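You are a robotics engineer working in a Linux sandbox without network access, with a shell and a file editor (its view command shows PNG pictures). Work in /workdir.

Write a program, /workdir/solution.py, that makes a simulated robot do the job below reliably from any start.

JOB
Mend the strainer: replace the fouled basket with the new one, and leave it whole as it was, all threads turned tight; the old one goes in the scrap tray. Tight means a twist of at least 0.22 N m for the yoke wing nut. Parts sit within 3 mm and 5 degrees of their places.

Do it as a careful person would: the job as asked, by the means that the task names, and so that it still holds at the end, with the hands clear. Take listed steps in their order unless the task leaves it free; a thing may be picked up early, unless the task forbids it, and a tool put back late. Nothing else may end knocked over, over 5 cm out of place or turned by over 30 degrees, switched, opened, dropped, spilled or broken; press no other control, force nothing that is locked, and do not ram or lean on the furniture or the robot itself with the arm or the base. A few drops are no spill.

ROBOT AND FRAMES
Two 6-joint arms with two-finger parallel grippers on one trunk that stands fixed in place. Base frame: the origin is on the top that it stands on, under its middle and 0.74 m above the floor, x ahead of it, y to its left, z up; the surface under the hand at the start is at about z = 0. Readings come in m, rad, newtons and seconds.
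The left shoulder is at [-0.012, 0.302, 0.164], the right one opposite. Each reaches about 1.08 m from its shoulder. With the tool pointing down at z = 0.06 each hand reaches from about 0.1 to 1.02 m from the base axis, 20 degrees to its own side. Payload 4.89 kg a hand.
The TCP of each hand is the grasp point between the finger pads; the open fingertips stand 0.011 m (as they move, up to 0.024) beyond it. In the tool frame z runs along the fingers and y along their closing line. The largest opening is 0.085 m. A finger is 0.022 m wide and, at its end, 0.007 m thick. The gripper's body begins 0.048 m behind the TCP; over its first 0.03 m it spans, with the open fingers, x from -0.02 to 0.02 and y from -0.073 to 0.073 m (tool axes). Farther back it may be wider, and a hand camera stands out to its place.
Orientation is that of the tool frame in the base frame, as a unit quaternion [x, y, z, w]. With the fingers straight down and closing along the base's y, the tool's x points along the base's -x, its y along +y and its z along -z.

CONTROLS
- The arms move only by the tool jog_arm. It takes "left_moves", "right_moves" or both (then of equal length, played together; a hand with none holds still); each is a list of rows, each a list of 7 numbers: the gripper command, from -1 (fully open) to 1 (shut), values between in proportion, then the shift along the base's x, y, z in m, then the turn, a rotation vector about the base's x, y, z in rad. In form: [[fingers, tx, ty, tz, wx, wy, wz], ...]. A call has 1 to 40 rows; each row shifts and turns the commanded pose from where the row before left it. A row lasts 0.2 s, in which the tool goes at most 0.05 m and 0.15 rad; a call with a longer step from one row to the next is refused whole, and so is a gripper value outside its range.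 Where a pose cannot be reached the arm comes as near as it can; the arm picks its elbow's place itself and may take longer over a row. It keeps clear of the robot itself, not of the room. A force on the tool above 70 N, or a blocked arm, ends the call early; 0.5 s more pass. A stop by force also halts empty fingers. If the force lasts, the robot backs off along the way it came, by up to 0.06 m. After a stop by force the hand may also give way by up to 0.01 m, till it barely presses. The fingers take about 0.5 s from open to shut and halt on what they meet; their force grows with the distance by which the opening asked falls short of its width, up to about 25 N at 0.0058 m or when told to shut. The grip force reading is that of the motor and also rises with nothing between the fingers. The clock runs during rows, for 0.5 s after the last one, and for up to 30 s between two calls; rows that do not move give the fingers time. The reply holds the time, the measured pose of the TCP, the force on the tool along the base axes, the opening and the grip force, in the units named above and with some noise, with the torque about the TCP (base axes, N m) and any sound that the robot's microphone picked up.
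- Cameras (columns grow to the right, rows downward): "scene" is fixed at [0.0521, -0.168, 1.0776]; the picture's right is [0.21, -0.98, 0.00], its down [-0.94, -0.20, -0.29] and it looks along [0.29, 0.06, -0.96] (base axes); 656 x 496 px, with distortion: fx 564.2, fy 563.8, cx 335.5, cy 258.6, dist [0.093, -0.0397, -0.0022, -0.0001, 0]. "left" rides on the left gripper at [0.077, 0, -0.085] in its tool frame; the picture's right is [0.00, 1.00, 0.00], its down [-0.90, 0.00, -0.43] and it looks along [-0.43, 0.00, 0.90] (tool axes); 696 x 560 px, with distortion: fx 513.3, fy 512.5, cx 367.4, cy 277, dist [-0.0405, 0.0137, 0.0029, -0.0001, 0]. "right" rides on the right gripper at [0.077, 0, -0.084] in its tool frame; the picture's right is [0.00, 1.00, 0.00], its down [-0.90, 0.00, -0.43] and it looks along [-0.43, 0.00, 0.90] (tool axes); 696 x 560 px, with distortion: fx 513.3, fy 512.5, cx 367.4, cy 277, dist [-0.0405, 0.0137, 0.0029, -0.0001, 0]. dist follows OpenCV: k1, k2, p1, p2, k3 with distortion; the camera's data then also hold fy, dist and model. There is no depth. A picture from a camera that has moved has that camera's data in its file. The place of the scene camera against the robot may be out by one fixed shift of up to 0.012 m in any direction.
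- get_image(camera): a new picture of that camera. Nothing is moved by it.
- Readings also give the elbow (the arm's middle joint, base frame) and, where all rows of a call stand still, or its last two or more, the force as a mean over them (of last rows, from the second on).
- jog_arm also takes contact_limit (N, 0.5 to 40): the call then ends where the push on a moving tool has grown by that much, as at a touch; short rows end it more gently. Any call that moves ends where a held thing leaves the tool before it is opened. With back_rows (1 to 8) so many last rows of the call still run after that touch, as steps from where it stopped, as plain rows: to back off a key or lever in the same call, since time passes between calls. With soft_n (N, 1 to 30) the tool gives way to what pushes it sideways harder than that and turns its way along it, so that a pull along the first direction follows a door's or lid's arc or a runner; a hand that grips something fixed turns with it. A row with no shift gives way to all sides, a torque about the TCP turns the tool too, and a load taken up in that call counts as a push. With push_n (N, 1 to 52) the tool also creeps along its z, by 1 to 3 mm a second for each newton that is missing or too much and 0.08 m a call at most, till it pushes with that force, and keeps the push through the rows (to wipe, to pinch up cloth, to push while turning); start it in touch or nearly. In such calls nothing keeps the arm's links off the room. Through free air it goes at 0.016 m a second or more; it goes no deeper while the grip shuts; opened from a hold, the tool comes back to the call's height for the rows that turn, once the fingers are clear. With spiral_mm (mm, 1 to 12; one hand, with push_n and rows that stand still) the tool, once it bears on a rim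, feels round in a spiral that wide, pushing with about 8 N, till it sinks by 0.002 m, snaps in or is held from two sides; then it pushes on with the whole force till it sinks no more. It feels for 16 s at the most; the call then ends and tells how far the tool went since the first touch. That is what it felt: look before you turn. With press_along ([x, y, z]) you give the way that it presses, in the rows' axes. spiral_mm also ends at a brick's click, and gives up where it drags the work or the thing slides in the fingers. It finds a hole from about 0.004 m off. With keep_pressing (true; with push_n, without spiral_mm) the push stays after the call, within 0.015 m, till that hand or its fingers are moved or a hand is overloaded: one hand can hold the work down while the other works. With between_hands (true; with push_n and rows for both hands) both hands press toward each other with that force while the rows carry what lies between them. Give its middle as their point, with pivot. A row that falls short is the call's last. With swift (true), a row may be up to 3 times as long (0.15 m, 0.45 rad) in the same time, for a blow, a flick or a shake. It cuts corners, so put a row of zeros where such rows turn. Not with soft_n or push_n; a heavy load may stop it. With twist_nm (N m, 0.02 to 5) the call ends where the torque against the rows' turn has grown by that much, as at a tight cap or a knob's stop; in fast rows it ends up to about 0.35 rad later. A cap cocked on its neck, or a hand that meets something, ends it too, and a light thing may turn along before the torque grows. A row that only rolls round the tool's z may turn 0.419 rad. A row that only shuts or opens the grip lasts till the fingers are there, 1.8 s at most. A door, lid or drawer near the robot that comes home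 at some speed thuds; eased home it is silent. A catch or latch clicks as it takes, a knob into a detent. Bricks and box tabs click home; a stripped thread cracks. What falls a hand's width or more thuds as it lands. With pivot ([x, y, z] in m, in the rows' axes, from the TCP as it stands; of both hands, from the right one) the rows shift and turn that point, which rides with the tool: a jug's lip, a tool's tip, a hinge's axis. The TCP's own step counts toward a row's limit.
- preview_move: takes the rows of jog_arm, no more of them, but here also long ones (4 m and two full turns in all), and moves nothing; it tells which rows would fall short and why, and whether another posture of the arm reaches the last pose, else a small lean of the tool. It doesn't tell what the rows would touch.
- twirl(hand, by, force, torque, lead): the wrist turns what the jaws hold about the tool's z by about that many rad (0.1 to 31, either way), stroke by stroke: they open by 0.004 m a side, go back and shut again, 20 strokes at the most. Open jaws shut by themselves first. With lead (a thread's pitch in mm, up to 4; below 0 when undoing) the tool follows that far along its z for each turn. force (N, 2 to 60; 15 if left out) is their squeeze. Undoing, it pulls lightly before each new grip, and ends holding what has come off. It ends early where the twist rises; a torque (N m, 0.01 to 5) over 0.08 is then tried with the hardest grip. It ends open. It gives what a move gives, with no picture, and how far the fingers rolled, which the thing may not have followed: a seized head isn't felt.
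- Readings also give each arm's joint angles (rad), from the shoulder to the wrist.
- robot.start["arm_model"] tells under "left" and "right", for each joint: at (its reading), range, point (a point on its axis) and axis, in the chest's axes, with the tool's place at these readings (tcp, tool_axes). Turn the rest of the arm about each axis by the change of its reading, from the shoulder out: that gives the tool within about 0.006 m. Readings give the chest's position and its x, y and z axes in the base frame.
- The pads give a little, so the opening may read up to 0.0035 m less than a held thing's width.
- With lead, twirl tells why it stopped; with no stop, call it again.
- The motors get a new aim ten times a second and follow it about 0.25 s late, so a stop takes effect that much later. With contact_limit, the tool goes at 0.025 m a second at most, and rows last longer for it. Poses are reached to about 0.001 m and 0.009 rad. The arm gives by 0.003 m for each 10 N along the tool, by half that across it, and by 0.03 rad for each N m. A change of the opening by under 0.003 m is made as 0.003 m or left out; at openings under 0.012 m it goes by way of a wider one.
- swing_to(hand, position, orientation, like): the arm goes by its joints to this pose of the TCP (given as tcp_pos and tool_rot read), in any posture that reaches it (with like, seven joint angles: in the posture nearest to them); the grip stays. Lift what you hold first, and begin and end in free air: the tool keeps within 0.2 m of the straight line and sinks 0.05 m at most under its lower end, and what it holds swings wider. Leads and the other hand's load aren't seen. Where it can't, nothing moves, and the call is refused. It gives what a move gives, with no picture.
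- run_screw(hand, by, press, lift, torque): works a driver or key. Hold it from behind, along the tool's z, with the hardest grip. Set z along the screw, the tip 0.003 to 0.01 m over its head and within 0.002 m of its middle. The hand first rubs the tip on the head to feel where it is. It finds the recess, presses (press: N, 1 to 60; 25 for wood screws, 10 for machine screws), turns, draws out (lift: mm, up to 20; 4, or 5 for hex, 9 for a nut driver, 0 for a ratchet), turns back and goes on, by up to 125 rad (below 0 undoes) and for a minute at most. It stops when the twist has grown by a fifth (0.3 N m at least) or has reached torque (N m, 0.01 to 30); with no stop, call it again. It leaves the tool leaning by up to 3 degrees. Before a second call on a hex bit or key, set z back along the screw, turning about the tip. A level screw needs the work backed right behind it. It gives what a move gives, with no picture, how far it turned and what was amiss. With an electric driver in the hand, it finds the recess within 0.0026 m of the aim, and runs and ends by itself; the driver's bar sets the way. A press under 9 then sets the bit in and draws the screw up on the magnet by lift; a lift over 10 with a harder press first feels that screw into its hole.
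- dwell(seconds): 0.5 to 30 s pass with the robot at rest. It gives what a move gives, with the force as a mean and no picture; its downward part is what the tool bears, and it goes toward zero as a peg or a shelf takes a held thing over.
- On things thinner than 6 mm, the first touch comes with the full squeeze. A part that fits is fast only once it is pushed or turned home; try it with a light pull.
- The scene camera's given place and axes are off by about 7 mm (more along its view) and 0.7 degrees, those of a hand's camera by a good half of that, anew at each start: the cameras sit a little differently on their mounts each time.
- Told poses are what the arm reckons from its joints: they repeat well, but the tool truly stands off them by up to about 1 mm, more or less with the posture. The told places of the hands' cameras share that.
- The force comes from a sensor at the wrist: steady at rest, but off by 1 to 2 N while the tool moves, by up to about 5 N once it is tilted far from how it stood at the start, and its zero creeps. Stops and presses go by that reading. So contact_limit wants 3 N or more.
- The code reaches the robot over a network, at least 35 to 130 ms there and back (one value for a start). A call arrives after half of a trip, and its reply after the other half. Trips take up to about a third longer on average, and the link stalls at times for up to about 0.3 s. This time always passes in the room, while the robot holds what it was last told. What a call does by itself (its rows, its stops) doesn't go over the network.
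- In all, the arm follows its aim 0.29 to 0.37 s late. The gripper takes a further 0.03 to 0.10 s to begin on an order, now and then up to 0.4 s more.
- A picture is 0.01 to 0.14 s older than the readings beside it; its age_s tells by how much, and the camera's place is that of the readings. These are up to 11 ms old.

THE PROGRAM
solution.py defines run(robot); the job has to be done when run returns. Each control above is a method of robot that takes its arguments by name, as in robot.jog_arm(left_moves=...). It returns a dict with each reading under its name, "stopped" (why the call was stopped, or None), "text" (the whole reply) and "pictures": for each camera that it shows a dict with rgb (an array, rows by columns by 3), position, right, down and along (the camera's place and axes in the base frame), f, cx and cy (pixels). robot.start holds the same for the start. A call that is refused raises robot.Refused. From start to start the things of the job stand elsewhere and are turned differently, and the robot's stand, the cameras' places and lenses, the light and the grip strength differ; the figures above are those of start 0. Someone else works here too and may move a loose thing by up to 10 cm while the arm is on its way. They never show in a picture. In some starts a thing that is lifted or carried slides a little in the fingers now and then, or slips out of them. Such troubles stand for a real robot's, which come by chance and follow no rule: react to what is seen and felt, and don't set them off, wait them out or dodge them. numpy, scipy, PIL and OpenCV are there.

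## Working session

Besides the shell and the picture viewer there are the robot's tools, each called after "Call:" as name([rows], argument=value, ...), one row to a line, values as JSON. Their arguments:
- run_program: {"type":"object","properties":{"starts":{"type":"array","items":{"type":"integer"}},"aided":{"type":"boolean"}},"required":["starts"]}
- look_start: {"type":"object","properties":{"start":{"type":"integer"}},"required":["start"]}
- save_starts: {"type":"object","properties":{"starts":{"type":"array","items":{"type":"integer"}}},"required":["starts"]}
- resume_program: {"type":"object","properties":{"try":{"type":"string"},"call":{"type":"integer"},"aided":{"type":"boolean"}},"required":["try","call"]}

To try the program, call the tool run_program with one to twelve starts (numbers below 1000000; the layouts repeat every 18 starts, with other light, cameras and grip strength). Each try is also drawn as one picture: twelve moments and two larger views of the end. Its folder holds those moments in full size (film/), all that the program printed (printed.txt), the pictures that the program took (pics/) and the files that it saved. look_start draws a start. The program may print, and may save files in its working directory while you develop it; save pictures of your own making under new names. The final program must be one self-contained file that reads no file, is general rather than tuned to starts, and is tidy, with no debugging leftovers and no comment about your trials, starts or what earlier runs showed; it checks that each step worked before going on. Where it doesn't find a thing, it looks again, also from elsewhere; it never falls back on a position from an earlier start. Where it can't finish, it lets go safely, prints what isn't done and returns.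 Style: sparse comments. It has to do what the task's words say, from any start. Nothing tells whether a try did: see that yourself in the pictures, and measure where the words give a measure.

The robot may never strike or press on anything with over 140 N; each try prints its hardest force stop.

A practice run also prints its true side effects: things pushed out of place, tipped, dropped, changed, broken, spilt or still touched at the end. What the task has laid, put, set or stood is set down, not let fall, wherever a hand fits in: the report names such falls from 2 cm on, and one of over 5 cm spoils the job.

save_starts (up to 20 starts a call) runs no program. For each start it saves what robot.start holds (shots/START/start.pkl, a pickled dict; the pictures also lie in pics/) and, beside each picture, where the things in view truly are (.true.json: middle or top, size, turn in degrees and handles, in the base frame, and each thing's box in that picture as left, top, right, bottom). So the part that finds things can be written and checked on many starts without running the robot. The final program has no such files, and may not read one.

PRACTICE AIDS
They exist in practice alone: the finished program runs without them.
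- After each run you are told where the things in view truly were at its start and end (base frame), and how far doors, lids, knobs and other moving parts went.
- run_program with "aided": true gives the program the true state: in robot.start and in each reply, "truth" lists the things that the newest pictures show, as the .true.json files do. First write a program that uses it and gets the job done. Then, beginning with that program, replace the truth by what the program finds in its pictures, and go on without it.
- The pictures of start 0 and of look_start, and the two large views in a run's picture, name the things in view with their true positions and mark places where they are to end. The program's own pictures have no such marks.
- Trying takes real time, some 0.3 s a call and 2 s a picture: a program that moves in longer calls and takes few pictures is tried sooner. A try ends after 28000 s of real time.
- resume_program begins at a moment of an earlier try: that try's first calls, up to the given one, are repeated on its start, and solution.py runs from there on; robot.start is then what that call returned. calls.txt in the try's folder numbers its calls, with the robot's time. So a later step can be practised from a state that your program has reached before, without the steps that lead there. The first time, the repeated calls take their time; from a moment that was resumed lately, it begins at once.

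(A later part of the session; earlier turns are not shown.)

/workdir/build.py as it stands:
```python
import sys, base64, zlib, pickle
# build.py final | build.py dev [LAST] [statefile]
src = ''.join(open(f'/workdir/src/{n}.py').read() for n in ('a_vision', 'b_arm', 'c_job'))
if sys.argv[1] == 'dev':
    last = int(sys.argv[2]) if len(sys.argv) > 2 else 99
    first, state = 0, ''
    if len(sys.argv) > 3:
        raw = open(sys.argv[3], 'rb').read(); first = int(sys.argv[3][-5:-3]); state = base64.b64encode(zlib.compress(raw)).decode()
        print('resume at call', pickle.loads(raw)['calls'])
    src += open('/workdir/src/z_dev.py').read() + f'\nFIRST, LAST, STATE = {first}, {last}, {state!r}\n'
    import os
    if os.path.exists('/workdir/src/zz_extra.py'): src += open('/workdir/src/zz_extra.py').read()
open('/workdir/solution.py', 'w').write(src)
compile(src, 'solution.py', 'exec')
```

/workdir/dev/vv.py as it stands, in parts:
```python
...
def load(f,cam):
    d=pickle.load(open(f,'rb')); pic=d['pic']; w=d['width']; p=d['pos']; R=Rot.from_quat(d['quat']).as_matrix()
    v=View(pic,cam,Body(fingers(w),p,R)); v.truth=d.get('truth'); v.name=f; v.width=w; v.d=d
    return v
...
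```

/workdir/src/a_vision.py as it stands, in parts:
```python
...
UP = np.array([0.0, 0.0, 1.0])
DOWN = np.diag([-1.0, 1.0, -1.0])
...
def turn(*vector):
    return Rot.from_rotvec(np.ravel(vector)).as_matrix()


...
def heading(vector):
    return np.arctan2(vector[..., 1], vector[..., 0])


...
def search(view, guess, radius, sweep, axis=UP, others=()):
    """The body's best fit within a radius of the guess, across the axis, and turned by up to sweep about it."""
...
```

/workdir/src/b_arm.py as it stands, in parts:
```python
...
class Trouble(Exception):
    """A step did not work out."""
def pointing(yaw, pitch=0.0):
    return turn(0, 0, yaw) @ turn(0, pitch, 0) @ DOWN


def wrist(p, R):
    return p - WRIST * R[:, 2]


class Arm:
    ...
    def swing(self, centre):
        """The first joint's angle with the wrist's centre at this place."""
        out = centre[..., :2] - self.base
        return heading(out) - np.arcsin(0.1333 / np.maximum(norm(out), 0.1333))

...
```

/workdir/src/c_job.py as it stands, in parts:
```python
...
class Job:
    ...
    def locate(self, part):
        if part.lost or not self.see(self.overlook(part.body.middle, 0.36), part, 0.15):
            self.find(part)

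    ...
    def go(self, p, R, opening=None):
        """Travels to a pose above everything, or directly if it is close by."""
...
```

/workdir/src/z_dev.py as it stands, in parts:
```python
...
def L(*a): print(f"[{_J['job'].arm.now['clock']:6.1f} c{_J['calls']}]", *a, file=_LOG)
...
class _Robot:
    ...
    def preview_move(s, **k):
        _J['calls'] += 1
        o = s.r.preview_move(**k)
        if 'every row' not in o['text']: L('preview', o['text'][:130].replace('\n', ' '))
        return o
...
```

Call:
run_program(starts=[74,75,82,84,89,79,72,73,76,77,78,80], aided=true)

```text
start 74: the program ran to its end; ended at 370 s after 264 calls; force stops 0; side effects: none; picture: runs/022_start74/film.png
truly, at the start (base frame, m): strainer pot middle [0.254, -0.211, 0.094], turned -130.0 degrees; new basket middle [0.183, -0.471, 0.061], turned -31.0 degrees; strainer lid middle [0.254, -0.211, 0.139], turned -130.0 degrees; clamp yoke middle [0.254, -0.211, 0.165], turned -130.0 degrees; yoke wing nut middle [0.291, -0.166, 0.183], turned -130.0 degrees; yoke wing nut middle [0.217, -0.256, 0.183], turned -130.0 degrees; scrap tray top [0.283, 0.029, 0.004], turned -74.0 degrees; leaflet middle [0.5, -0.285, 0.133], turned -89.0 degrees; scrap tray middle [0.283, 0.029, 0.015], turned -74.0 degrees
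truly, at the end (base frame, m): strainer pot middle [0.254, -0.211, 0.094], turned -130.0 degrees; new basket middle [0.183, -0.471, 0.061], turned -31.0 degrees; strainer lid middle [0.325, 0.215, 0.02], turned -130.0 degrees; clamp yoke middle [0.42, 0.139, 0.006], turned -100.0 degrees; yoke wing nut middle [0.314, -0.365, 0.012], turned -10.0 degrees; fouled basket middle [0.287, 0.024, 0.065], turned -128.0 degrees; scrap tray top [0.283, 0.029, 0.004], turned -74.0 degrees; leaflet middle [0.5, -0.285, 0.133], turned -89.0 degrees
install: the new basket is out of reach
install: the new basket is out of reach
install: the new basket is out of reach
install: the new basket is out of reach
install: the new basket is out of reach
install: the new basket is out of reach
Not done: put on the new basket; put on the lid; put on the yoke; put on the wing nut; put on the wing nut; tighten the wing nut; tighten the wing nut; check that the fouled basket is in the tray

start 75: the program ran to its end; ended at 413 s after 221 calls; force stops 0; side effects: none; picture: runs/022_start75/film.png
truly, at the start (base frame, m): strainer pot middle [0.148, -0.138, 0.094], turned -95.0 degrees; new basket middle [0.167, -0.358, 0.061], turned -127.0 degrees; strainer lid middle [0.148, -0.138, 0.139], turned -95.0 degrees; clamp yoke middle [0.148, -0.138, 0.165], turned -95.0 degrees; yoke wing nut middle [0.154, -0.081, 0.183], turned -95.0 degrees; yoke wing nut middle [0.143, -0.196, 0.183], turned -95.0 degrees; scrap tray top [0.181, 0.179, 0.004], turned -102.0 degrees; leaflet middle [0.418, -0.096, 0.133], turned -82.0 degrees
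truly, at the end (base frame, m): strainer pot middle [0.148, -0.138, 0.094], turned -96.0 degrees; new basket middle [0.39, 0.256, 0.061], turned 23.0 degrees; strainer lid middle [0.316, 0.165, 0.02], turned -96.0 degrees; clamp yoke middle [0.176, 0.025, 0.006], turned 175.0 degrees; fouled basket middle [0.178, 0.18, 0.065], turned -96.0 degrees; scrap tray middle [0.181, 0.179, 0.015], turned -102.0 degrees; leaflet middle [0.418, -0.096, 0.133], turned -82.0 degrees
install: stopped in row 33 (right hand): the arm was blocked (forearm on something outside); the commanded pose is now the measured one
install: stopped in row 2 (right hand): the arm was blocked (forearm on something outside); the commanded pose is now the measured one
install: stopped in row 2 (right hand): the arm was blocked (forearm on something outside); the commanded pose is now the measured one
install: stopped in row 2 (right hand): the arm was blocked (forearm on something outside); the commanded pose is now the measured one
install: stopped in row 2 (right hand): the arm was blocked (forearm on something outside); the commanded pose is now the measured one
install: stopped in row 2 (right hand): the arm was blocked (forearm on something outside); the commanded pose is now the measured one
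Not done: put on the new basket; put on the lid; put on the yoke; put on the wing nut; put on the wing nut; tighten the wing nut; tighten the wing nut; check that the fouled basket is in the tray

start 82: the program ran to its end; ended at 805 s after 445 calls; force stops 0; side effects: none; picture: runs/022_start82/film.png
truly, at the start (base frame, m): strainer pot middle [0.191, -0.164, 0.094], turned -63.0 degrees; new basket middle [0.193, -0.351, 0.061], turned 121.0 degrees; strainer lid middle [0.191, -0.164, 0.139], turned -63.0 degrees; clamp yoke middle [0.191, -0.164, 0.165], turned -63.0 degrees; yoke wing nut middle [0.165, -0.112, 0.183], turned -63.0 degrees; yoke wing nut middle [0.218, -0.215, 0.183], turned -63.0 degrees; scrap tray top [0.252, 0.143, 0.004], turned -89.0 degrees; leaflet middle [0.474, -0.181, 0.133], turned -100.0 degrees
truly, at the end (base frame, m): strainer pot middle [0.19, -0.164, 0.094], turned -62.0 degrees; strainer lid middle [0.19, -0.164, 0.139], turned -69.0 degrees; clamp yoke middle [0.19, -0.163, 0.165], turned -62.0 degrees; yoke wing nut middle [0.163, -0.113, 0.183], turned 135.0 degrees; yoke wing nut middle [0.217, -0.215, 0.183], turned 108.0 degrees; fouled basket middle [0.254, 0.149, 0.065], turned -123.0 degrees; scrap tray middle [0.252, 0.143, 0.015], turned -89.0 degrees; leaflet middle [0.474, -0.181, 0.133], turned -100.0 degrees
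install: the lid has moved
install: the arm fell short

start 84: the program ran to its end; ended at 769 s after 403 calls; force stops 0; side effects: none; picture: runs/022_start84/film.png
truly, at the start (base frame, m): strainer pot middle [0.182, -0.187, 0.094], turned -158.0 degrees; new basket middle [0.295, -0.362, 0.061], turned 22.0 degrees; strainer lid middle [0.182, -0.186, 0.139], turned -158.0 degrees; clamp yoke middle [0.181, -0.188, 0.165], turned -158.0 degrees; yoke wing nut middle [0.235, -0.165, 0.183], turned -158.0 degrees; yoke wing nut middle [0.128, -0.209, 0.183], turned -158.0 degrees; leaflet middle [0.514, -0.064, 0.133], turned -91.0 degrees; scrap tray middle [0.299, 0.111, 0.015], turned -82.0 degrees
truly, at the end (base frame, m): strainer pot middle [0.181, -0.187, 0.094], turned -158.0 degrees; strainer lid middle [0.181, -0.187, 0.139], turned -158.0 degrees; clamp yoke middle [0.181, -0.187, 0.165], turned -158.0 degrees; yoke wing nut middle [0.235, -0.165, 0.183], turned -68.0 degrees; yoke wing nut middle [0.128, -0.209, 0.183], turned -48.0 degrees; fouled basket middle [0.297, 0.115, 0.065], turned -126.0 degrees; scrap tray middle [0.299, 0.111, 0.015], turned -82.0 degrees; leaflet middle [0.514, -0.064, 0.133], turned -91.0 degrees

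start 89: the program ran to its end; ended at 257 s after 108 calls; force stops 0; side effects: none; picture: runs/022_start89/film.png
truly, at the start (base frame, m): strainer pot middle [0.31, -0.12, 0.094], turned -50.0 degrees; new basket middle [0.2, -0.307, 0.061], turned -161.0 degrees; strainer lid middle [0.31, -0.12, 0.139], turned -50.0 degrees; clamp yoke middle [0.31, -0.12, 0.165], turned -50.0 degrees; yoke wing nut middle [0.273, -0.075, 0.183], turned -50.0 degrees; yoke wing nut middle [0.347, -0.164, 0.183], turned -50.0 degrees; scrap tray top [0.368, 0.166, 0.004], turned -73.0 degrees; leaflet middle [0.607, -0.201, 0.133], turned -81.0 degrees; scrap tray middle [0.368, 0.166, 0.015], turned -73.0 degrees
truly, at the end (base frame, m): strainer pot middle [0.309, -0.12, 0.094], turned -50.0 degrees; new basket middle [0.2, -0.307, 0.061], turned -161.0 degrees; strainer lid middle [0.309, -0.12, 0.139], turned -50.0 degrees; clamp yoke middle [0.309, -0.12, 0.165], turned -50.0 degrees; yoke wing nut middle [0.283, 0.017, 0.009], turned -38.0 degrees; yoke wing nut middle [0.16, -0.181, 0.012], turned 39.0 degrees; scrap tray top [0.368, 0.166, 0.004], turned -73.0 degrees; scrap tray middle [0.368, 0.166, 0.015], turned -73.0 degrees
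remove: stopped in row 7 (right hand): the held thing left the tool; the commanded pose is now the measured one
remove: the wing nut is not to be found
remove: the wing nut is not to be found
remove: the wing nut is not to be found
remove: the wing nut is not to be found
remove: the wing nut is not to be found
Not done: take off the wing nut; take off the yoke; take off the lid; put the fouled basket in the tray; put on the new basket; put on the lid; put on the yoke; put on the wing nut; put on the wing nut; tighten the wing nut; tighten the wing nut; check that the fouled basket is in the tray

start 79: the program ran to its end; ended at 725 s after 374 calls; force stops 0; side effects: none; picture: runs/022_start79/film.png
truly, at the start (base frame, m): strainer pot middle [0.087, -0.153, 0.094], turned -166.0 degrees; new basket middle [0.26, -0.342, 0.061], turned 25.0 degrees; strainer lid middle [0.087, -0.152, 0.139], turned -166.0 degrees; clamp yoke middle [0.087, -0.154, 0.165], turned -166.0 degrees; yoke wing nut middle [0.144, -0.139, 0.183], turned -166.0 degrees; yoke wing nut middle [0.031, -0.167, 0.183], turned -166.0 degrees; leaflet middle [0.455, -0.235, 0.133], turned -97.0 degrees; acetone bottle middle [0.522, -0.75, 0.11], turned -110.0 degrees; scrap tray middle [0.239, 0.119, 0.015], turned -108.0 degrees
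truly, at the end (base frame, m): strainer pot middle [0.087, -0.154, 0.094], turned -166.0 degrees; strainer lid middle [0.087, -0.153, 0.139], turned -167.0 degrees; clamp yoke middle [0.087, -0.154, 0.165], turned -166.0 degrees; yoke wing nut middle [0.144, -0.14, 0.183], turned -56.0 degrees; fouled basket middle [0.242, 0.123, 0.065], turned -137.0 degrees; scrap tray middle [0.239, 0.119, 0.015], turned -108.0 degrees

start 72: the program ran to its end; ended at 744 s after 380 calls; force stops 0; side effects: none; picture: runs/022_start72/film.png
truly, at the start (base frame, m): strainer pot middle [0.425, -0.201, 0.094], turned -85.0 degrees; new basket middle [0.276, -0.208, 0.061], turned -121.0 degrees; strainer lid middle [0.425, -0.201, 0.139], turned -85.0 degrees; clamp yoke middle [0.425, -0.201, 0.165], turned -85.0 degrees; yoke wing nut middle [0.42, -0.144, 0.183], turned -85.0 degrees; yoke wing nut middle [0.43, -0.259, 0.183], turned -85.0 degrees; leaflet middle [0.648, -0.175, 0.133], turned -89.0 degrees; acetone bottle middle [0.672, -0.75, 0.11], turned -110.0 degrees
truly, at the end (base frame, m): strainer pot middle [0.424, -0.201, 0.094], turned -85.0 degrees; strainer lid middle [0.425, -0.201, 0.139], turned -85.0 degrees; clamp yoke middle [0.425, -0.201, 0.165], turned -85.0 degrees; yoke wing nut middle [0.419, -0.143, 0.183], turned 96.0 degrees; yoke wing nut middle [0.429, -0.259, 0.183], turned 84.0 degrees; fouled basket middle [0.22, 0.17, 0.065], turned -115.0 degrees; scrap tray top [0.217, 0.17, 0.004], turned -116.0 degrees; scrap tray middle [0.217, 0.17, 0.015], turned -116.0 degrees
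install: the arm fell short

start 73: the program ran to its end; ended at 744 s after 379 calls; force stops 0; side effects: none; picture: runs/022_start73/film.png
truly, at the start (base frame, m): strainer pot middle [0.263, -0.135, 0.094], turned -54.0 degrees; new basket middle [0.257, -0.354, 0.061], turned 154.0 degrees; strainer lid middle [0.263, -0.135, 0.139], turned -54.0 degrees; clamp yoke middle [0.263, -0.135, 0.165], turned -54.0 degrees; yoke wing nut middle [0.229, -0.088, 0.183], turned -54.0 degrees; yoke wing nut middle [0.298, -0.182, 0.183], turned -54.0 degrees; scrap tray top [0.215, 0.203, 0.004], turned -126.0 degrees; leaflet middle [0.531, -0.145, 0.133], turned -101.0 degrees; acetone bottle middle [0.622, -0.7, 0.11], turned -110.0 degrees
truly, at the end (base frame, m): strainer pot middle [0.263, -0.135, 0.094], turned -54.0 degrees; strainer lid middle [0.264, -0.135, 0.139], turned -54.0 degrees; clamp yoke middle [0.264, -0.135, 0.165], turned -54.0 degrees; yoke wing nut middle [0.229, -0.088, 0.183], turned 123.0 degrees; yoke wing nut middle [0.298, -0.182, 0.183], turned 116.0 degrees; fouled basket middle [0.213, 0.205, 0.065], turned 67.0 degrees; scrap tray middle [0.215, 0.203, 0.015], turned -126.0 degrees

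start 76: the program ran to its end; ended at 349 s after 173 calls; force stops 0; side effects: none; picture: runs/022_start76/film.png
truly, at the start (base frame, m): strainer pot middle [0.296, -0.124, 0.094], turned -85.0 degrees; new basket middle [0.441, -0.199, 0.061], turned -115.0 degrees; strainer lid middle [0.296, -0.124, 0.139], turned -85.0 degrees; clamp yoke middle [0.296, -0.124, 0.165], turned -85.0 degrees; yoke wing nut middle [0.291, -0.066, 0.183], turned -85.0 degrees; yoke wing nut middle [0.301, -0.181, 0.183], turned -85.0 degrees; scrap tray top [0.322, 0.195, 0.004], turned -110.0 degrees; leaflet middle [0.643, -0.138, 0.133], turned -89.0 degrees; scrap tray middle [0.322, 0.195, 0.015], turned -110.0 degrees; acetone bottle middle [0.672, -0.7, 0.11], turned -110.0 degrees
truly, at the end (base frame, m): strainer pot middle [0.296, -0.124, 0.094], turned -85.0 degrees; strainer lid middle [0.169, 0.06, 0.02], turned -111.0 degrees; clamp yoke middle [0.15, -0.179, 0.006], turned -86.0 degrees; yoke wing nut middle [0.299, -0.311, 0.012], turned 5.0 degrees; scrap tray top [0.322, 0.195, 0.004], turned -110.0 degrees; scrap tray middle [0.322, 0.195, 0.015], turned -110.0 degrees
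scrap: the fouled basket has left the fingers
scrap: the fouled basket is not to be found
scrap: the fouled basket is not to be found
scrap: the fouled basket is not to be found
scrap: the fouled basket is not to be found
scrap: the fouled basket is not to be found
Not done: put the fouled basket in the tray; put on the new basket; put on the lid; put on the yoke; put on the wing nut; put on the wing nut; tighten the wing nut; tighten the wing nut; check that the fouled basket is in the tray

start 77: the program ran to its end; ended at 729 s after 377 calls; force stops 0; side effects: none; picture: runs/022_start77/film.png
truly, at the start (base frame, m): strainer pot middle [0.243, -0.122, 0.094], turned -133.0 degrees; new basket middle [0.341, -0.486, 0.061], turned -50.0 degrees; strainer lid middle [0.243, -0.122, 0.139], turned -133.0 degrees; clamp yoke middle [0.243, -0.122, 0.165], turned -133.0 degrees; yoke wing nut middle [0.283, -0.08, 0.183], turned -133.0 degrees; yoke wing nut middle [0.203, -0.165, 0.183], turned -133.0 degrees; scrap tray top [0.209, 0.154, 0.004], turned -113.0 degrees; leaflet middle [0.629, -0.055, 0.133], turned -92.0 degrees
truly, at the end (base frame, m): strainer pot middle [0.243, -0.122, 0.094], turned -133.0 degrees; strainer lid middle [0.244, -0.122, 0.139], turned -133.0 degrees; clamp yoke middle [0.244, -0.122, 0.165], turned -133.0 degrees; yoke wing nut middle [0.283, -0.08, 0.183], turned -46.0 degrees; yoke wing nut middle [0.203, -0.165, 0.183], turned 106.0 degrees; fouled basket middle [0.213, 0.159, 0.065], turned -133.0 degrees; scrap tray middle [0.209, 0.154, 0.015], turned -113.0 degrees

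start 78: the program ran to its end; ended at 694 s after 336 calls; force stops 0; side effects: none; picture: runs/022_start78/film.png
truly, at the start (base frame, m): strainer pot middle [0.199, -0.154, 0.094], turned -79.0 degrees; new basket middle [0.272, -0.334, 0.061], turned 177.0 degrees; strainer lid middle [0.199, -0.154, 0.139], turned -79.0 degrees; clamp yoke middle [0.199, -0.154, 0.165], turned -79.0 degrees; yoke wing nut middle [0.189, -0.097, 0.183], turned -79.0 degrees; yoke wing nut middle [0.21, -0.211, 0.183], turned -79.0 degrees; scrap tray top [0.243, 0.154, 0.004], turned -104.0 degrees; leaflet middle [0.532, -0.018, 0.133], turned -77.0 degrees
truly, at the end (base frame, m): strainer pot middle [0.199, -0.154, 0.094], turned -79.0 degrees; strainer lid middle [0.199, -0.154, 0.139], turned -79.0 degrees; clamp yoke middle [0.199, -0.154, 0.165], turned -79.0 degrees; yoke wing nut middle [0.189, -0.097, 0.183], turned 152.0 degrees; yoke wing nut middle [0.326, -0.169, 0.012], turned 63.0 degrees; fouled basket middle [0.247, 0.156, 0.065], turned -109.0 degrees; scrap tray top [0.243, 0.154, 0.004], turned -104.0 degrees; leaflet middle [0.532, -0.018, 0.133], turned -77.0 degrees
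survey: the strainer is not where it was seen
survey: the strainer is not where it was seen
install: stopped in row 11 (right hand): the held thing left the tool; the commanded pose is now the measured one
install: the wing nut is not to be found
install: the wing nut is not to be found
install: the wing nut is not to be found
install: the wing nut is not to be found
install: the wing nut is not to be found
Not done: put on the wing nut; tighten the wing nut; tighten the wing nut; check that the fouled basket is in the tray

start 80: the program ran to its end; ended at 250 s after 108 calls; force stops 0; side effects: none; picture: runs/022_start80/film.png
truly, at the start (base frame, m): strainer pot middle [0.144, -0.154, 0.094], turned -93.0 degrees; new basket middle [0.325, -0.236, 0.061], turned -120.0 degrees; strainer lid middle [0.145, -0.153, 0.139], turned -93.0 degrees; clamp yoke middle [0.143, -0.155, 0.165], turned -93.0 degrees; yoke wing nut middle [0.147, -0.096, 0.183], turned -93.0 degrees; yoke wing nut middle [0.141, -0.212, 0.183], turned -94.0 degrees; scrap tray top [0.334, 0.104, 0.004], turned -54.0 degrees; leaflet middle [0.592, -0.084, 0.133], turned -92.0 degrees
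truly, at the end (base frame, m): strainer pot middle [0.144, -0.154, 0.094], turned -93.0 degrees; new basket middle [0.325, -0.236, 0.061], turned -120.0 degrees; strainer lid middle [0.145, -0.154, 0.139], turned -93.0 degrees; clamp yoke middle [0.144, -0.155, 0.165], turned -93.0 degrees; yoke wing nut middle [0.142, -0.094, 0.194], turned 88.0 degrees; yoke wing nut middle [0.33, -0.114, 0.012], turned 26.0 degrees; scrap tray top [0.334, 0.104, 0.004], turned -54.0 degrees; scrap tray middle [0.334, 0.104, 0.015], turned -54.0 degrees
remove: stopped in row 4 (right hand): the held thing left the tool; the commanded pose is now the measured one
remove: the wing nut is not to be found
remove: the wing nut is not to be found
remove: the wing nut is not to be found
remove: the wing nut is not to be found
remove: the wing nut is not to be found
Not done: take off the wing nut; take off the yoke; take off the lid; put the fouled basket in the tray; put on the new basket; put on the lid; put on the yoke; put on the wing nut; put on the wing nut; tighten the wing nut; tighten the wing nut; check that the fouled basket is in the tray
```

```bash
cd /workdir/runs; for s in 89 76 78 80; do echo "=== $s"; grep -n -B7 -A1 -m1 "left the tool\|has left the fingers" 022_start$s/log.txt | cut -c1-230; done
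```

```text
=== 89
123-   94 t235.2 n8 g1.0 d[0.  0.  0.6] w[  0.   0. 180.] [('twist_nm', 1.2)] -> p[271.9 -74.9 207.2] F[-0.2 -0.8  0.7] M-0.05 w18.0 j 0.68 -1.57  
124-   95 t239.1 n11 g1.0 d[-0.  -0.1 -0. ] w[   0.    0. -180.]  -> p[271.9 -75.  207.1] F[0.  0.1 1.4] M-0.02 w18.0 j 0.68 1.57  
125-   96 t241.5 n8 g1.0 d[0.  0.  0.6] w[  0.   0. 180.] [('twist_nm', 1.2)] -> p[271.8 -75.  207.6] F[ 0.7 -0.3  0.7] M-0.01 w18.0 j 0.68 -1.58  
126-   97 t242.7 n2 g1.0 d[0. 0. 5.] w[0. 0. 0.] [('contact_limit', 5)] -> p[272.  -75.  212.5] F[ 0.1 -0.6  0.4] M-0.03 w18.0 j 0.68 -1.58  
127-[ 242.7 c97] >> lift wing nut
128-   98 t244.4 n5 g1.0 d[ 0.   0.  18.9] w[0. 0. 0.] [('contact_limit', 9)] -> p[271.9 -75.2 231.7] F[-0.2 -0.2  0. ] M-0.02 w18.0 j 0.68 -1.58  
129-[ 244.4 c99]   place [200.  30.   0.] y69.4 t0.0 s0.00/0 room 0.070968986 lean 0 least -0.52
130:   100 t246.8 n14 g1.0 d[-71.1 105.8   5. ] w[ -0.    0.  -60.2]  -> p[238.9 -25.6 237.4] F[-0.2 -1.2  0.6] M-0.02 w0.0 j 0.83 -0.95 stopped in row 7 (right hand): the held thing left the tool; the commanded pose is now the ['
131-[ 246.8 c100] >> recover
=== 76
214-   151 t317.2 n16 g0.3 d[  0.    0.  -62.4] w[-0.  -0.  -0.1] [('contact_limit', 5)] -> p[ 295.2 -124.3  147.5] F[-0.1 -0.4  0.4] M0.00 w30.2 j 0.53 -1.10  
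215-[ 317.2 c152] look 30
216-[ 317.2 c152]   pot [ 295.6 -123.7    0. ] y94.5 t0.0 s0.51/3490  | err [-0.4  0.3  0. ] a-1 tilt0 studs [('[0. 0.]', 0.0), ('[0.1 0. ]', 0.47)]
217-[ 317.2 c152]   see fouled basket True [ 295.6 -125.9   24. ] y94.4 t0.0 s0.42/1370  | err [-0.4 -1.9 -0.7] a-1 tilt0
218-   153 t318.8 n2 g0.3 d[ 0.2 -1.6 -0. ] w[-0.  -0.   0.1]  -> p[ 295.8 -126.3  147.5] F[ 0.  -0.7  0.4] M-0.01 w30.2 j 0.53 -1.11  
219-   154 t320.1 n1 g1.0 d[0. 0. 0.] w[0. 0. 0.]  -> p[ 295.7 -126.3  147.5] F[-0.3 -0.4  0.6] M0.00 w7.9 j 0.53 -1.12  
220-[ 320.1 c154] >> lift fouled basket
221:   155 t323.5 n28 g1.0 d[  0.   0. 109.] w[0. 0. 0.] [('contact_limit', 9)] -> p[ 295.7 -126.4  204.8] F[-0.3 -0.5  0.2] M-0.02 w0.0 j 0.53 -1.12 stopped in row 15 (right hand): the held thing left the tool; the commanded pose
222-[ 323.5 c155] !! lift the fouled basket has left the fingers
=== 78
460-[ 675.7 c323] look 75
461-[ 675.7 c323]   see wing nut True [ 360.6 -155.9    0. ] y40.7 t0.0 s0.62/925  | err [-0.4 -0.9 -0.5] a-0 tilt0
462-   324 t677.0 n2 g-0.3 d[-0.2  0.   0. ] w[ 0.  0. -0.]  -> p[ 360.9 -156.5   25.8] F[-0.5  0.3  0.1] M0.02 w56.6 j 0.38 -0.34  
463-   325 t678.4 n1 g1.0 d[0. 0. 0.] w[0. 0. 0.]  -> p[ 360.8 -156.5   25.8] F[-0.5  0.3  0.1] M0.02 w17.9 j 0.38 -0.34  
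464-[ 678.4 c325] >> lift wing nut
465-   326 t679.5 n2 g1.0 d[0.  0.  7.6] w[0. 0. 0.] [('contact_limit', 9)] -> p[ 360.7 -156.5   33.3] F[-0.1  0.3 -0.9] M-0.01 w17.9 j 0.38 -0.34  
466-[ 679.5 c326] >> fit wing nut
467:   328 t682.7 n24 g1.0 d[-171.8  -65.2  200. ] w[  0.    0.  104.8]  -> p[ 306.8 -176.4  234.2] F[ 0.3  0.5 -0.3] M0.01 w0.0 j 0.38 -0.90 stopped in row 11 (right hand): the held thing left the tool; the commanded pose is now 
468-[ 682.7 c328] !! fit stopped in row 11 (right hand): the held thing left the tool; the commanded pose is now the measured one
=== 80
123-   94 t229.8 n8 g1.0 d[0.  0.  0.6] w[  0.   0. 180.] [('twist_nm', 1.2)] -> p[147.2 -96.6 208.2] F[-0.6 -0.6  2.5] M-0.03 w18.0 j 0.90 -0.63  
124-   95 t233.7 n11 g1.0 d[-0.1 -0.1 -0. ] w[   0.    0. -180.]  -> p[147.5 -96.4 206.9] F[-1.3  0.1  0.5] M0.02 w18.0 j 0.90 2.51  
125-   96 t235.9 n8 g1.0 d[0.  0.  0.6] w[  0.   0. 180.] [('twist_nm', 1.2)] -> p[147.3 -96.5 207.4] F[ 0.1 -0.1 -0.3] M0.01 w18.0 j 0.90 -0.63  
126-   97 t237.0 n2 g1.0 d[0. 0. 5.] w[0. 0. 0.] [('contact_limit', 5)] -> p[147.4 -96.4 212.6] F[ 0.1 -0.4 -1.1] M-0.01 w18.0 j 0.90 -0.63  
127-[ 237.0 c97] >> lift wing nut
128-   98 t238.6 n5 g1.0 d[ 0.  0. 19.] w[0. 0. 0.] [('contact_limit', 9)] -> p[147.3 -96.6 231.5] F[-0.2 -0.2 -1.2] M0.01 w18.0 j 0.90 -0.63  
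129-[ 238.6 c99]   place [160.  75.   0.] y57.4 t0.0 s0.00/0 room 0.06795349 lean 0 least 0.02
130:   100 t240.4 n10 g1.0 d[ 11.9 171.3   5.1] w[ -0.   -0.  -30.2]  -> p[170.3 -40.9 237.1] F[-0.2 -0.5 -0.5] M0.03 w0.0 j 0.94 -0.39 stopped in row 4 (right hand): the held thing left the tool; the commanded pose is now the 
131-[ 240.4 c100] >> recover
```

```bash
cd /workdir/runs; for s in 74 75; do echo "=== $s"; sed -n '/== step 7/,$p' 022_start$s/log.txt | head -60 | cut -c1-210 | awk '!/preview/ || c++<6'; done
```

```text
=== 74
[ 347.9 c167] == step 7 install new basket
   168 t352.8 n20 g-1.0 d[  32.2 -449.2   88.7] w[-12.1  26.  -50.4]  -> p[ 318.1 -426.6  251.1] F[ 0.  -0.8  2. ] M-0.05 w85.3 j -0.39 -0.36  
[ 352.8 c169] look 34
[ 352.8 c169]   see new basket True [ 183.1 -471.9    0. ] y-31.0 t0.0 s0.56/1385  | err [ 0.1 -0.9 -0.6] a0 tilt0
[ 352.8 c169] >> seize new basket
[ 352.8 c170] preview right hand would fall short: row 15, 16, 17, 18, 19, 20 (row 15: the arm would meet the robot's body; short by 0.122 m and 0.0 rad
[ 352.8 c171] preview right hand would fall short: row 12 (row 12: the arm would meet the robot's body; short by 0.009 m and 0.0 rad; no clear posture r
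[ 352.8 c172] preview right hand would fall short: row 11 (row 11: the arm would meet the robot's body; short by 0.01 m and 0.0 rad; no clear posture re
[ 352.8 c173] preview right hand would fall short: row 12 (row 12: the arm would meet the robot's body; short by 0.018 m and 0.0 rad; no clear posture r
[ 352.8 c174] preview right hand would fall short: row 7, 8, 9, 10, 11, 12, 13, 14, 15, 16, 17, 18, 19 (row 7: the arm would meet the robot's body; shor
[ 352.8 c175] preview right hand would fall short: row 13, 14, 15, 16, 17, 18 (row 13: the arm would meet the robot's body; short by 0.113 m and 0.0 rad
[ 352.8 c182] !! choose_grasp the new basket is out of reach
[ 352.8 c182] !! seize the new basket is out of reach
[ 352.8 c182] >> recover
   183 t354.5 n1 g-1.0 d[0. 0. 0.] w[0. 0. 0.]  -> p[ 318.1 -426.5  251.1] F[-0.1 -0.6  1.6] M-0.04 w85.3 j -0.39 -0.36  
   184 t355.6 n2 g-1.0 d[-0.8  0.2 -0. ] w[ 0.  -0.  -0.1]  -> p[ 317.2 -426.3  251.2] F[ 0.4 -0.5  1.7] M-0.04 w85.3 j -0.39 -0.36  
[ 355.6 c185] look 35
[ 355.6 c185]   see new basket True [ 183.1 -471.6    0. ] y-31.0 t0.0 s0.57/1385  | err [ 0.1 -0.6 -0.6] a-0 tilt0
[ 355.6 c185] >> seize new basket
[ 355.6 c198] !! choose_grasp the new basket is out of reach
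[ 355.6 c198] !! seize the new basket is out of reach
[ 355.6 c198] >> recover
   199 t357.3 n1 g-1.0 d[0. 0. 0.] w[0. 0. 0.]  -> p[ 317.3 -426.3  251.3] F[ 0.4 -0.6  1.7] M-0.02 w85.3 j -0.39 -0.36  
   200 t358.4 n2 g-1.0 d[-0.1 -0.  -0.1] w[ 0.  -0.  -0.1]  -> p[ 317.3 -426.3  251.3] F[ 0.4 -0.5  1.6] M-0.03 w85.3 j -0.39 -0.36  
[ 358.4 c201] look 36
[ 358.4 c201]   see new basket True [ 183.  -471.7    0. ] y-31.0 t0.0 s0.58/1385  | err [ 0.  -0.7 -0.6] a-0 tilt0
[ 358.4 c201] >> seize new basket
=== 75
[ 348.0 c170] == step 7 install new basket
   171 t353.7 n22 g-1.0 d[ 129.5 -507.1   88.4] w[-20.4  25.5 -81.2]  -> p[ 306.7 -327.9  250.9] F[-1.2  1.6 -1.9] M0.10 w85.2 j -0.12 -0.11  
[ 353.7 c172] look 34
[ 353.7 c172]   see new basket True [ 167.7 -357.9    0. ] y52.2 t0.0 s0.55/1386  | err [ 0.7  0.1 -0.7] a-1 tilt0
[ 353.7 c172] >> seize new basket
[ 353.7 c173] preview right hand would fall short: row 11, 12 (row 11: the arm would meet the robot's body; short by 0.011 m and 0.0 rad; no clear postu
[ 353.7 c174] preview right hand would fall short: row 15, 16, 17 (row 15: the arm would meet the robot's body; short by 0.004 m and 0.0 rad; no clear p
[ 353.7 c175] preview right hand would fall short: row 15, 16, 17, 18 (row 15: the arm would meet the robot's body; short by 0.021 m and 0.0 rad; no cle
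[ 353.7 c176] preview right hand would fall short: row 15, 16, 17, 18, 19, 20 (row 15: the arm would meet the robot's body; short by 0.084 m and 0.0 rad
[ 353.7 c177] preview right hand would fall short: row 9, 10, 11, 12, 13, 14 (row 9: the arm would meet the robot's body; short by 0.064 m and 0.0 rad; 
[ 353.7 c178] preview right hand would fall short: row 8, 9, 10, 11, 12, 13 (row 8: the arm would meet the robot's body; short by 0.055 m and 0.0 rad; n
[ 353.7 c183]   grasp (None, 0.07, 0.008, 0.057, 0.08) [ 175.2 -353.6   78.4] z [-6.2 -3.6 -7. ] x [-6.1 -3.5  7.2] least -0.12
   184 t359.3 n13 g-0.9 d[-62.4  13.8 -95.3] w[-5.7 20.  29.2]  -> p[ 245.2 -314.3  155.8] F[-0.3  1.8 -2. ] M0.17 w80.1 j 0.16 -0.25  
[ 359.3 c185] look 35
[ 359.3 c185]   see new basket True [ 167.6 -357.7    0. ] y52.2 t0.0 s0.55/1780  | err [ 0.6  0.3 -0.7] a-1 tilt0
   186 t360.6 n2 g-0.9 d[-0.3  0.3 -0.1] w[ 0.  -0.   0.1]  -> p[ 245.2 -314.3  155.9] F[-0.2  1.5 -2.1] M0.15 w80.1 j 0.16 -0.25  
   187 t367.0 n28 g-0.9 d[-69.3 -39.4 -77.4] w[-0.   0.   0.1] [('contact_limit', 5)] -> p[ 174.6 -352.8   77.2] F[-0.3  2.  -1.5] M0.21 w80.1 j 0.07 -0.33  
[ 367.0 c188] look 36
[ 367.0 c188]   see new basket True [ 167.  -358.2    0. ] y52.4 t0.0 s0.38/2847  | err [-0.  -0.2 -0.7] a-1 tilt0
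   189 t372.6 n2 g-0.9 d[-0.6 -0.5  0. ] w[-0.   0.   0.2]  -> p[ 173.7 -354.2   77.2] F[-0.9  2.1 -1.5] M0.23 w80.1 j 0.07 -0.33  
   190 t374.3 n1 g1.0 d[0. 0. 0.] w[0. 0. 0.]  -> p[ 173.8 -354.2   77.4] F[-0.6  1.9 -0.8] M0.20 w57.6 j 0.07 -0.33  
[ 374.3 c190] >> lift new basket
   191 t375.5 n2 g1.0 d[0.  0.  7.6] w[0. 0. 0.] [('contact_limit', 9)] -> p[ 173.7 -354.1   84.1] F[-0.2  2.1 -2.5] M0.18 w57.6 j 0.07 -0.33  
   192 t377.0 n4 g1.0 d[70.1 40.4 78.6] w[0. 0. 0.]  -> p[ 244.1 -313.   163.1] F[-0.9  2.1 -2.1] M0.23 w57.6 j 0.17 -0.25  
[ 377.0 c199]   place [390. 255.   0.] y-157.6 t0.0 s0.00/0 room 0.049999997 lean 46 least -0.12
   200 t386.2 n35 g1.0 d[137.8 568.5 121.7] w[ 22.4 -48.9 141.4]  -> p[382.1 255.7 285. ] F[ 0.5 -3.3  1.9] M0.39 w57.6 j 1.16 -2.13  
[ 386.2 c201] look 37
[ 386.2 c201] >> set_down
   202 t388.1 n5 g1.0 d[   0.    -0.1 -157.9] w[-0. -0.  0.]  -> p[381.7 255.4 126.6] F[ 1.  -3.4  1.4] M0.41 w57.6 j 1.16 -2.13  
[ 388.1 c203] look 38
   204 t390.0 n5 g1.0 d[  0.1  -0.1 -37.7] w[-0. -0.  0.]  -> p[382.  255.3  89. ] F[ 1.8 -3.3  2.4] M0.40 w57.6 j 1.16 -2.13  
   205 t391.3 n3 g1.0 d[  0.    0.  -11.9] w[0. 0. 0.] [('contact_limit', 3.5)] -> p[382.3 255.3  77.7] F[ 0.2 -3.2  2.8] M0.40 w57.6 j 1.16 -2.13  
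[ 391.3 c205] >> let_go
   206 t392.5 n1 g-0.9 d[0. 0. 0.] w[0. 0. 0.]  -> p[382.3 255.3  77.6] F[ 0.5 -3.2  3.4] M0.39 w80.1 j 1.16 -2.13  
   207 t394.0 n4 g-0.9 d[-80.3   0.1  78.1] w[0. 0. 0.]  -> p[301.8 255.4 155.6] F[ 1.3 -3.7  2.9] M0.43 w80.1 j 1.27 -1.98  
[ 394.0 c208] look 39
[ 394.0 c208]   see new basket True [389.3 254.9   0. ] y-157.8 t0.0 s0.50/1786  | err [-0.7 -1.1 -0.6] a-1 tilt0
   209 t401.3 n35 g-1.0 d[111.4 -55.2  95.6] w[  27.2   71.2 -165. ]  -> p[401.8 204.9 251.1] F[-1.1  0.7 -1.8] M0.04 w84.9 j 0.79 0.58 stopped in row 33 (right hand): the arm was blocked (forearm on something 
[ 401.3 c209] >> recover
   210 t402.2 n1 g-1.0 d[0. 0. 0.] w[0. 0. 0.]  -> p[401.7 204.8 250.9] F[-1.2  0.5 -1.7] M0.02 w84.9 j 0.79 0.58  ['stops so far: 1']
   211 t403.1 n3 g-1.0 d[11.5 -4.9 -0.1] w[-3.6  3.1 -8.8]  -> p[400.6 204.8 251.6] F[-0.9  0.2 -1.2] M0.01 w84.9 j 0.79 0.59 stopped in row 2 (right hand): the arm was blocked (forearm on something outside); t
[ 403.1 c211] >> recover
   212 t404.1 n1 g-1.0 d[0. 0. 0.] w[0. 0. 0.]  -> p[400.5 204.9 251.6] F[-0.9  0.3 -1.4] M0.00 w84.9 j 0.79 0.59  ['the right forearm leant on something, up to 5 N', 'hardest press of base, trunk or arm so far
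   213 t405.1 n3 g-1.0 d[12.7 -4.8 -0.6] w[-3.4  2.7 -8.6]  -> p[398.8 204.6 251.8] F[-1.5  0.7 -2. ] M0.03 w84.9 j 0.79 0.61 stopped in row 2 (right hand): the arm was blocked (forearm on something outside); t
[ 405.1 c213] >> recover
   214 t406.0 n1 g-1.0 d[0. 0. 0.] w[0. 0. 0.]  -> p[398.8 204.6 251.7] F[-1.4  0.8 -2. ] M0.04 w84.9 j 0.79 0.61  ['the right forearm leant on something, up to 5 N', 'hardest press of base, trunk or arm so far
   215 t407.0 n3 g-1.0 d[14.5 -4.6 -0.8] w[-2.8  2.4 -7.5]  -> p[397.5 204.7 252.1] F[-0.9  1.3 -2.4] M0.07 w84.9 j 0.79 0.62 stopped in row 2 (right hand): the arm was blocked (forearm on something outside); t
[ 407.0 c215] >> recover
   216 t407.9 n1 g-1.0 d[0. 0. 0.] w[0. 0. 0.]  -> p[397.4 204.7 252. ] F[-0.7  1.3 -2.4] M0.06 w84.9 j 0.79 0.62  ['the right forearm leant on something, up to 5 N', 'hardest press of base, trunk or arm so far
   217 t408.9 n2 g-1.0 d[15.8 -4.7 -1.1] w[-2.5  2.1 -7. ]  -> p[396.3 205.5 252.2] F[-1.   1.2 -2.4] M0.06 w84.9 j 0.79 0.64 stopped in row 2 (right hand): the arm was blocked (forearm on something outside); t
```

```bash
cd /workdir; cat > src/zz_extra.py <<'E'

def _inst(self, part):
    arm = self.arm
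    self.locate(part)
    self.go(np.array([0.33, -0.5, 0.2]), pointing(0))
    b = part.body; rad = heading(b.p[:2] - arm.base)
    L('radial', np.degrees(rad), 'least', arm.least_swing)
    for z in (0.109, 0.07):
      for az in (-40, -20, 0, 20, 40):
        for lean in (15, 25, 35, 45, 60):
            line = ''
            for roll in (0, 90, 180, 270):
                R = turn(0, 0, rad + np.radians(az)) @ turn(0, np.radians(lean), 0) @ DOWN @ turn(0, 0, np.radians(roll))
                p = b.p + UP * z - 0.014 * R[:, 2]
                route = arm.route(p - 0.1 * R[:, 2], R, 0.0)
                rows = arm.rows([*route[:-1:2], *((p - s * R[:, 2], R) for s in np.linspace(0.1, 0, 6))], 1.0, 1.0)
                t = self.robot.r.preview_move(right_moves=rows[:40])['text']
                import re
                m = re.search(r'row ([\d, ]+) \(row \d+: ([^;]*); short by (\S+) m', t)
                line += f" | r{roll} j{arm.roll(p, R):5.1f} " + ('ok' + ' ' * 14 if not m else f"{int(m[1].split(',')[0]) - len(rows):3d} {m[2][-5:]} {m[3]:6s}")
            print(z, az, lean, f'sw{arm.swing(wrist(p, R)):.2f}', line, file=_LOG)
    L(t)
    raise Trouble('x')
Job.install = _inst
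def _once(self, action, *parts):
    action(*parts)
_attempt = _once
E
python3 build.py dev 7 runs/022_start74/state07.pk; python3 - <<'E'
import pickle,numpy as np
np.set_printoptions(precision=3,suppress=True)
s=pickle.load(open('/workdir/shots/0/start.pkl','rb')); m=s['arm_model']['right']
for k,v in m.items(): print(k, np.array(v).tolist())
E
```

```text
resume at call 166
at [-0.36966, -0.24365, 0.0, 1.62961, 1.38666, 1.57097, -0.36966]
range [[-2.96706, 2.96706], [-1.65806, 1.95477], [0.0, 0.0], [0.03491, 2.86234], [-1.15192, 4.76475], [-2.96706, 2.96706], [-3.05433, 3.05433]]
point [[0.06, -0.42, 0.0], [0.1099, -0.2913, 0.0], [0.1099, -0.2913, 0.0], [-0.0331, -0.3764, 0.4125], [0.3262, -0.5157, 0.4846], [0.3721, -0.3972, 0.4846], [0.4654, -0.4334, 0.3846]]
axis [[0.0, 0.0, 1.0], [0.3614, 0.9324, 0.0], [0.0, 0.0, 0.0], [0.3614, 0.9324, 0.0], [-0.3614, -0.9324, 0.0], [-0.9324, 0.3614, -0.0008], [0.0007, -0.0005, -1.0]]
slides [False, False, False, False, False, False, False]
tcp [0.4655, -0.4335, 0.2426]
tool_axes [[-1.0, 0.0001, -0.0007], [0.0001, 1.0, -0.0005], [0.0007, -0.0005, -1.0]]
```

Call:
resume_program(try="022_start74", call=166, aided=true)

```text
start 74: the program ran to its end; ended at 368 s after 204 calls; force stops 0; side effects: none; picture: runs/023_start74/film.png
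truly, at the start (base frame, m): strainer pot middle [0.254, -0.211, 0.094], turned -130.0 degrees; new basket middle [0.183, -0.471, 0.061], turned -31.0 degrees; strainer lid middle [0.254, -0.211, 0.139], turned -130.0 degrees; clamp yoke middle [0.254, -0.211, 0.165], turned -130.0 degrees; yoke wing nut middle [0.291, -0.166, 0.183], turned -130.0 degrees; yoke wing nut middle [0.217, -0.256, 0.183], turned -130.0 degrees; scrap tray top [0.283, 0.029, 0.004], turned -74.0 degrees; leaflet middle [0.5, -0.285, 0.133], turned -89.0 degrees; scrap tray middle [0.283, 0.029, 0.015], turned -74.0 degrees
truly, at the end (base frame, m): strainer pot middle [0.254, -0.211, 0.094], turned -130.0 degrees; new basket middle [0.183, -0.471, 0.061], turned -31.0 degrees; strainer lid middle [0.325, 0.215, 0.02], turned -130.0 degrees; clamp yoke middle [0.42, 0.139, 0.006], turned -100.0 degrees; yoke wing nut middle [0.314, -0.365, 0.012], turned -10.0 degrees; fouled basket middle [0.287, 0.024, 0.065], turned -128.0 degrees; leaflet middle [0.5, -0.285, 0.133], turned -89.0 degrees
Not done: put on the new basket; put on the lid; put on the yoke; put on the wing nut; put on the wing nut; tighten the wing nut; tighten the wing nut; check that the fouled basket is in the tray
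```

```bash
cd /workdir; sed -n '/radial/,$p' runs/023_start74/log.txt | cut -c1-400 | head -56
```

```text
[ 356.6 c169] radial -22.87467533908036 least -0.3961951298868685
0.109 -40 15 sw-1.41  | r0 j -0.3  -6  body 0.035  | r90 j  1.3  -6  body 0.083  | r180 j  2.8  -6  body 0.047  | r270 j -1.9  -5  body 0.126 
0.109 -40 25 sw-1.34  | r0 j -0.2  -2  body 0.016  | r90 j  1.4  -6  body 0.038  | r180 j  2.9  -2  body 0.016  | r270 j -1.8  -5  body 0.142 
0.109 -40 35 sw-1.29  | r0 j -0.2  -1  body 0.009  | r90 j  1.4  -2  body 0.017  | r180 j  3.0  -1  body 0.009  | r270 j -1.7  -2  body 0.017 
0.109 -40 45 sw-1.27  | r0 j -0.1   0  body 0.01   | r90 j  1.4  -1  body 0.019  | r180 j  3.0   0  body 0.01   | r270 j -1.7  -1  body 0.019 
0.109 -40 60 sw-1.25  | r0 j -0.1 ok               | r90 j  1.5   0  body 0.016  | r180 j  3.1 ok               | r270 j -1.6   0  body 0.016 
0.109 -20 15 sw-1.26  | r0 j -0.5  -3  body 0.021  | r90 j  1.1  -5  body 0.133  | r180 j  2.6  -5  body 0.097  | r270 j -2.1  -5  body 0.096 
0.109 -20 25 sw-1.15  | r0 j -0.4  -1  body 0.016  | r90 j  1.2  -1  body 0.022  | r180 j  2.8  -1  body 0.016  | r270 j -1.9  -1  body 0.022 
0.109 -20 35 sw-1.09  | r0 j -0.3 ok               | r90 j  1.3   0  body 0.008  | r180 j  2.9 ok               | r270 j -1.9   0  body 0.006 
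0.109 -20 45 sw-1.04  | r0 j -0.2 ok               | r90 j  1.4 ok               | r180 j  2.9 ok               | r270 j -1.8 ok              
0.109 -20 60 sw-1.01  | r0 j -0.1 ok               | r90 j  1.4 ok               | r180 j  3.0 ok               | r270 j -1.7 ok              
0.109 0 15 sw-1.13  | r0 j -0.7  -3  body 0.016  | r90 j  0.9  -1  body 0.02   | r180 j  2.4  -3  body 0.016  | r270 j -2.3  -1  body 0.02  
0.109 0 25 sw-0.98  | r0 j -0.5   0  body 0.015  | r90 j  1.0   0  body 0.006  | r180 j  2.6   0  body 0.016  | r270 j -2.1   0  body 0.006 
0.109 0 35 sw-0.89  | r0 j -0.4 ok               | r90 j  1.2 ok               | r180 j  2.7 ok               | r270 j -2.0 ok              
0.109 0 45 sw-0.84  | r0 j -0.3 ok               | r90 j  1.3 ok               | r180 j  2.8 ok               | r270 j -1.9 ok              
0.109 0 60 sw-0.78  | r0 j -0.2 ok               | r90 j  1.4 ok               | r180 j  2.9 ok               | r270 j -1.8 ok              
0.109 20 15 sw-1.03  | r0 j -1.0  -3  body 0.011  | r90 j  0.6  -1  body 0.014  | r180 j  2.2  -3  body 0.011  | r270 j -2.5  -1  body 0.014 
0.109 20 25 sw-0.84  | r0 j -0.7   0  body 0.019  | r90 j  0.8 ok               | r180 j  2.4   0  body 0.019  | r270 j -2.3 ok              
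0.109 20 35 sw-0.72  | r0 j -0.6 ok               | r90 j  1.0 ok               | r180 j  2.6 ok               | r270 j -2.1 ok              
0.109 20 45 sw-0.64  | r0 j -0.4 ok               | r90 j  1.1 ok               | r180 j  2.7 ok               | r270 j -2.0 ok              
0.109 20 60 sw-0.57  | r0 j -0.3 ok               | r90 j  1.3 ok               | r180 j  2.9 ok               | r270 j -1.9 ok              
0.109 40 15 sw-0.95  | r0 j -1.2  -3  body 0.006  | r90 j  0.3  -3  body 0.005  | r180 j  1.9  -3  body 0.005  | r270 j -2.8  -3  body 0.005 
0.109 40 25 sw-0.71  | r0 j -1.0   0  body 0.015  | r90 j  0.6   0  body 0.005  | r180 j  2.2   0  body 0.015  | r270 j -2.5 ok              
0.109 40 35 sw-0.56  | r0 j -0.8 ok               | r90 j  0.8 ok               | r180 j  2.4 ok               | r270 j -2.3 ok              
0.109 40 45 sw-0.46  | r0 j -0.6 ok               | r90 j  1.0 ok               | r180 j  2.5 ok               | r270 j -2.2 ok              
0.109 40 60 sw-0.37  | r0 j -0.4 ok               | r90 j  1.2 ok               | r180 j  2.8 ok               | r270 j -1.9 ok              
0.07 -40 15 sw-1.41  | r0 j -0.3  -6  body 0.038  | r90 j  1.3  -7  body 0.009  | r180 j  2.8  -6  body 0.057  | r270 j -1.9  -5  body 0.147 
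0.07 -40 25 sw-1.34  | r0 j -0.2  -1  body 0.011  | r90 j  1.4  -6  body 0.076  | r180 j  2.9  -5  body 0.087  | r270 j -1.8  -5  body 0.178 
0.07 -40 35 sw-1.29  | r0 j -0.2   0  body 0.006  | r90 j  1.4  -5  body 0.164  | r180 j  3.0 ok               | r270 j -1.7  -5  body 0.157 
0.07 -40 45 sw-1.27  | r0 j -0.1 ok               | r90 j  1.4  -1  body 0.015  | r180 j  3.0 ok               | r270 j -1.7  -1  body 0.015 
0.07 -40 60 sw-1.25  | r0 j -0.1 ok               | r90 j  1.5   0  body 0.004  | r180 j  3.1 ok               | r270 j -1.6 ok              
0.07 -20 15 sw-1.26  | r0 j -0.5  -5  body 0.086  | r90 j  1.1  -5  body 0.165  | r180 j  2.6  -5  body 0.145  | r270 j -2.1  -5  body 0.136 
0.07 -20 25 sw-1.15  | r0 j -0.4   0  body 0.004  | r90 j  1.2  -5  body 0.124  | r180 j  2.8 ok               | r270 j -1.9  -1  body 0.02  
0.07 -20 35 sw-1.09  | r0 j -0.3 ok               | r90 j  1.3 ok               | r180 j  2.9 ok               | r270 j -1.9 ok              
0.07 -20 45 sw-1.04  | r0 j -0.2 ok               | r90 j  1.4 ok               | r180 j  2.9 ok               | r270 j -1.8 ok              
0.07 -20 60 sw-1.01  | r0 j -0.1 ok               | r90 j  1.4 ok               | r180 j  3.0 ok               | r270 j -1.7 ok              
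0.07 0 15 sw-1.13  | r0 j -0.7  -5  body 0.073  | r90 j  0.9  -5  body 0.139  | r180 j  2.4  -6  body 0.008  | r270 j -2.3  -6  body 0.003 
0.07 0 25 sw-0.98  | r0 j -0.5   0  body 0.006  | r90 j  1.0 ok               | r180 j  2.6   0  body 0.007  | r270 j -2.1 ok              
0.07 0 35 sw-0.89  | r0 j -0.4 ok               | r90 j  1.2 ok               | r180 j  2.7 ok               | r270 j -2.0 ok              
0.07 0 45 sw-0.84  | r0 j -0.3 ok               | r90 j  1.3 ok               | r180 j  2.8 ok               | r270 j -1.9 ok              
0.07 0 60 sw-0.78  | r0 j -0.2 ok               | r90 j  1.4 ok               | r180 j  2.9 ok               | r270 j -1.8 ok              
0.07 20 15 sw-1.03  | r0 j -1.0  -4  body 0.01   | r90 j  0.6  -2  body 0.016  | r180 j  2.2  -6  body 0.008  | r270 j -2.5  -2  body 0.015 
0.07 20 25 sw-0.84  | r0 j -0.7   0  body 0.017  | r90 j  0.8   0  body 0.012  | r180 j  2.4   0  body 0.019  | r270 j -2.3 ok              
0.07 20 35 sw-0.72  | r0 j -0.6 ok               | r90 j  1.0 ok               | r180 j  2.6 ok               | r270 j -2.1 ok              
0.07 20 45 sw-0.64  | r0 j -0.4 ok               | r90 j  1.1 ok               | r180 j  2.7 ok               | r270 j -2.0 ok              
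0.07 20 60 sw-0.57  | r0 j -0.3 ok               | r90 j  1.3 ok               | r180 j  2.9 ok               | r270 j -1.9 ok              
0.07 40 15 sw-0.95  | r0 j -1.2  -4  body 0.011  | r90 j  0.3  -3  body 0.004  | r180 j  1.9  -6  body 0.007  | r270 j -2.8  -2  body 0.014 
0.07 40 25 sw-0.71  | r0 j -1.0   0  body 0.005  | r90 j  0.6  -1  body 0.007  | r180 j  2.2   0  body 0.004  | r270 j -2.5 ok              
0.07 40 35 sw-0.56  | r0 j -0.8 ok               | r90 j  0.8 ok               | r180 j  2.4 ok               | r270 j -2.3 ok              
0.07 40 45 sw-0.46  | r0 j -0.6 ok               | r90 j  1.0 ok               | r180 j  2.5 ok               | r270 j -2.2 ok              
0.07 40 60 sw-0.37  | r0 j -0.4 ok               | r90 j  1.2 ok               | r180 j  2.8 ok               | r270 j -1.9 ok              
[ 356.6 c169] every row is in reach
   170 t367.5 n4 g-1.0 d[  0.   0. 130.] w[0. 0. 0.]  -> p[ 330.2 -500.   329.9] F[-0.2 -0.6  0.2] M-0.04 w85.3 j -0.78 -0.78  
[ 367.5 c170] end cpu 2
```

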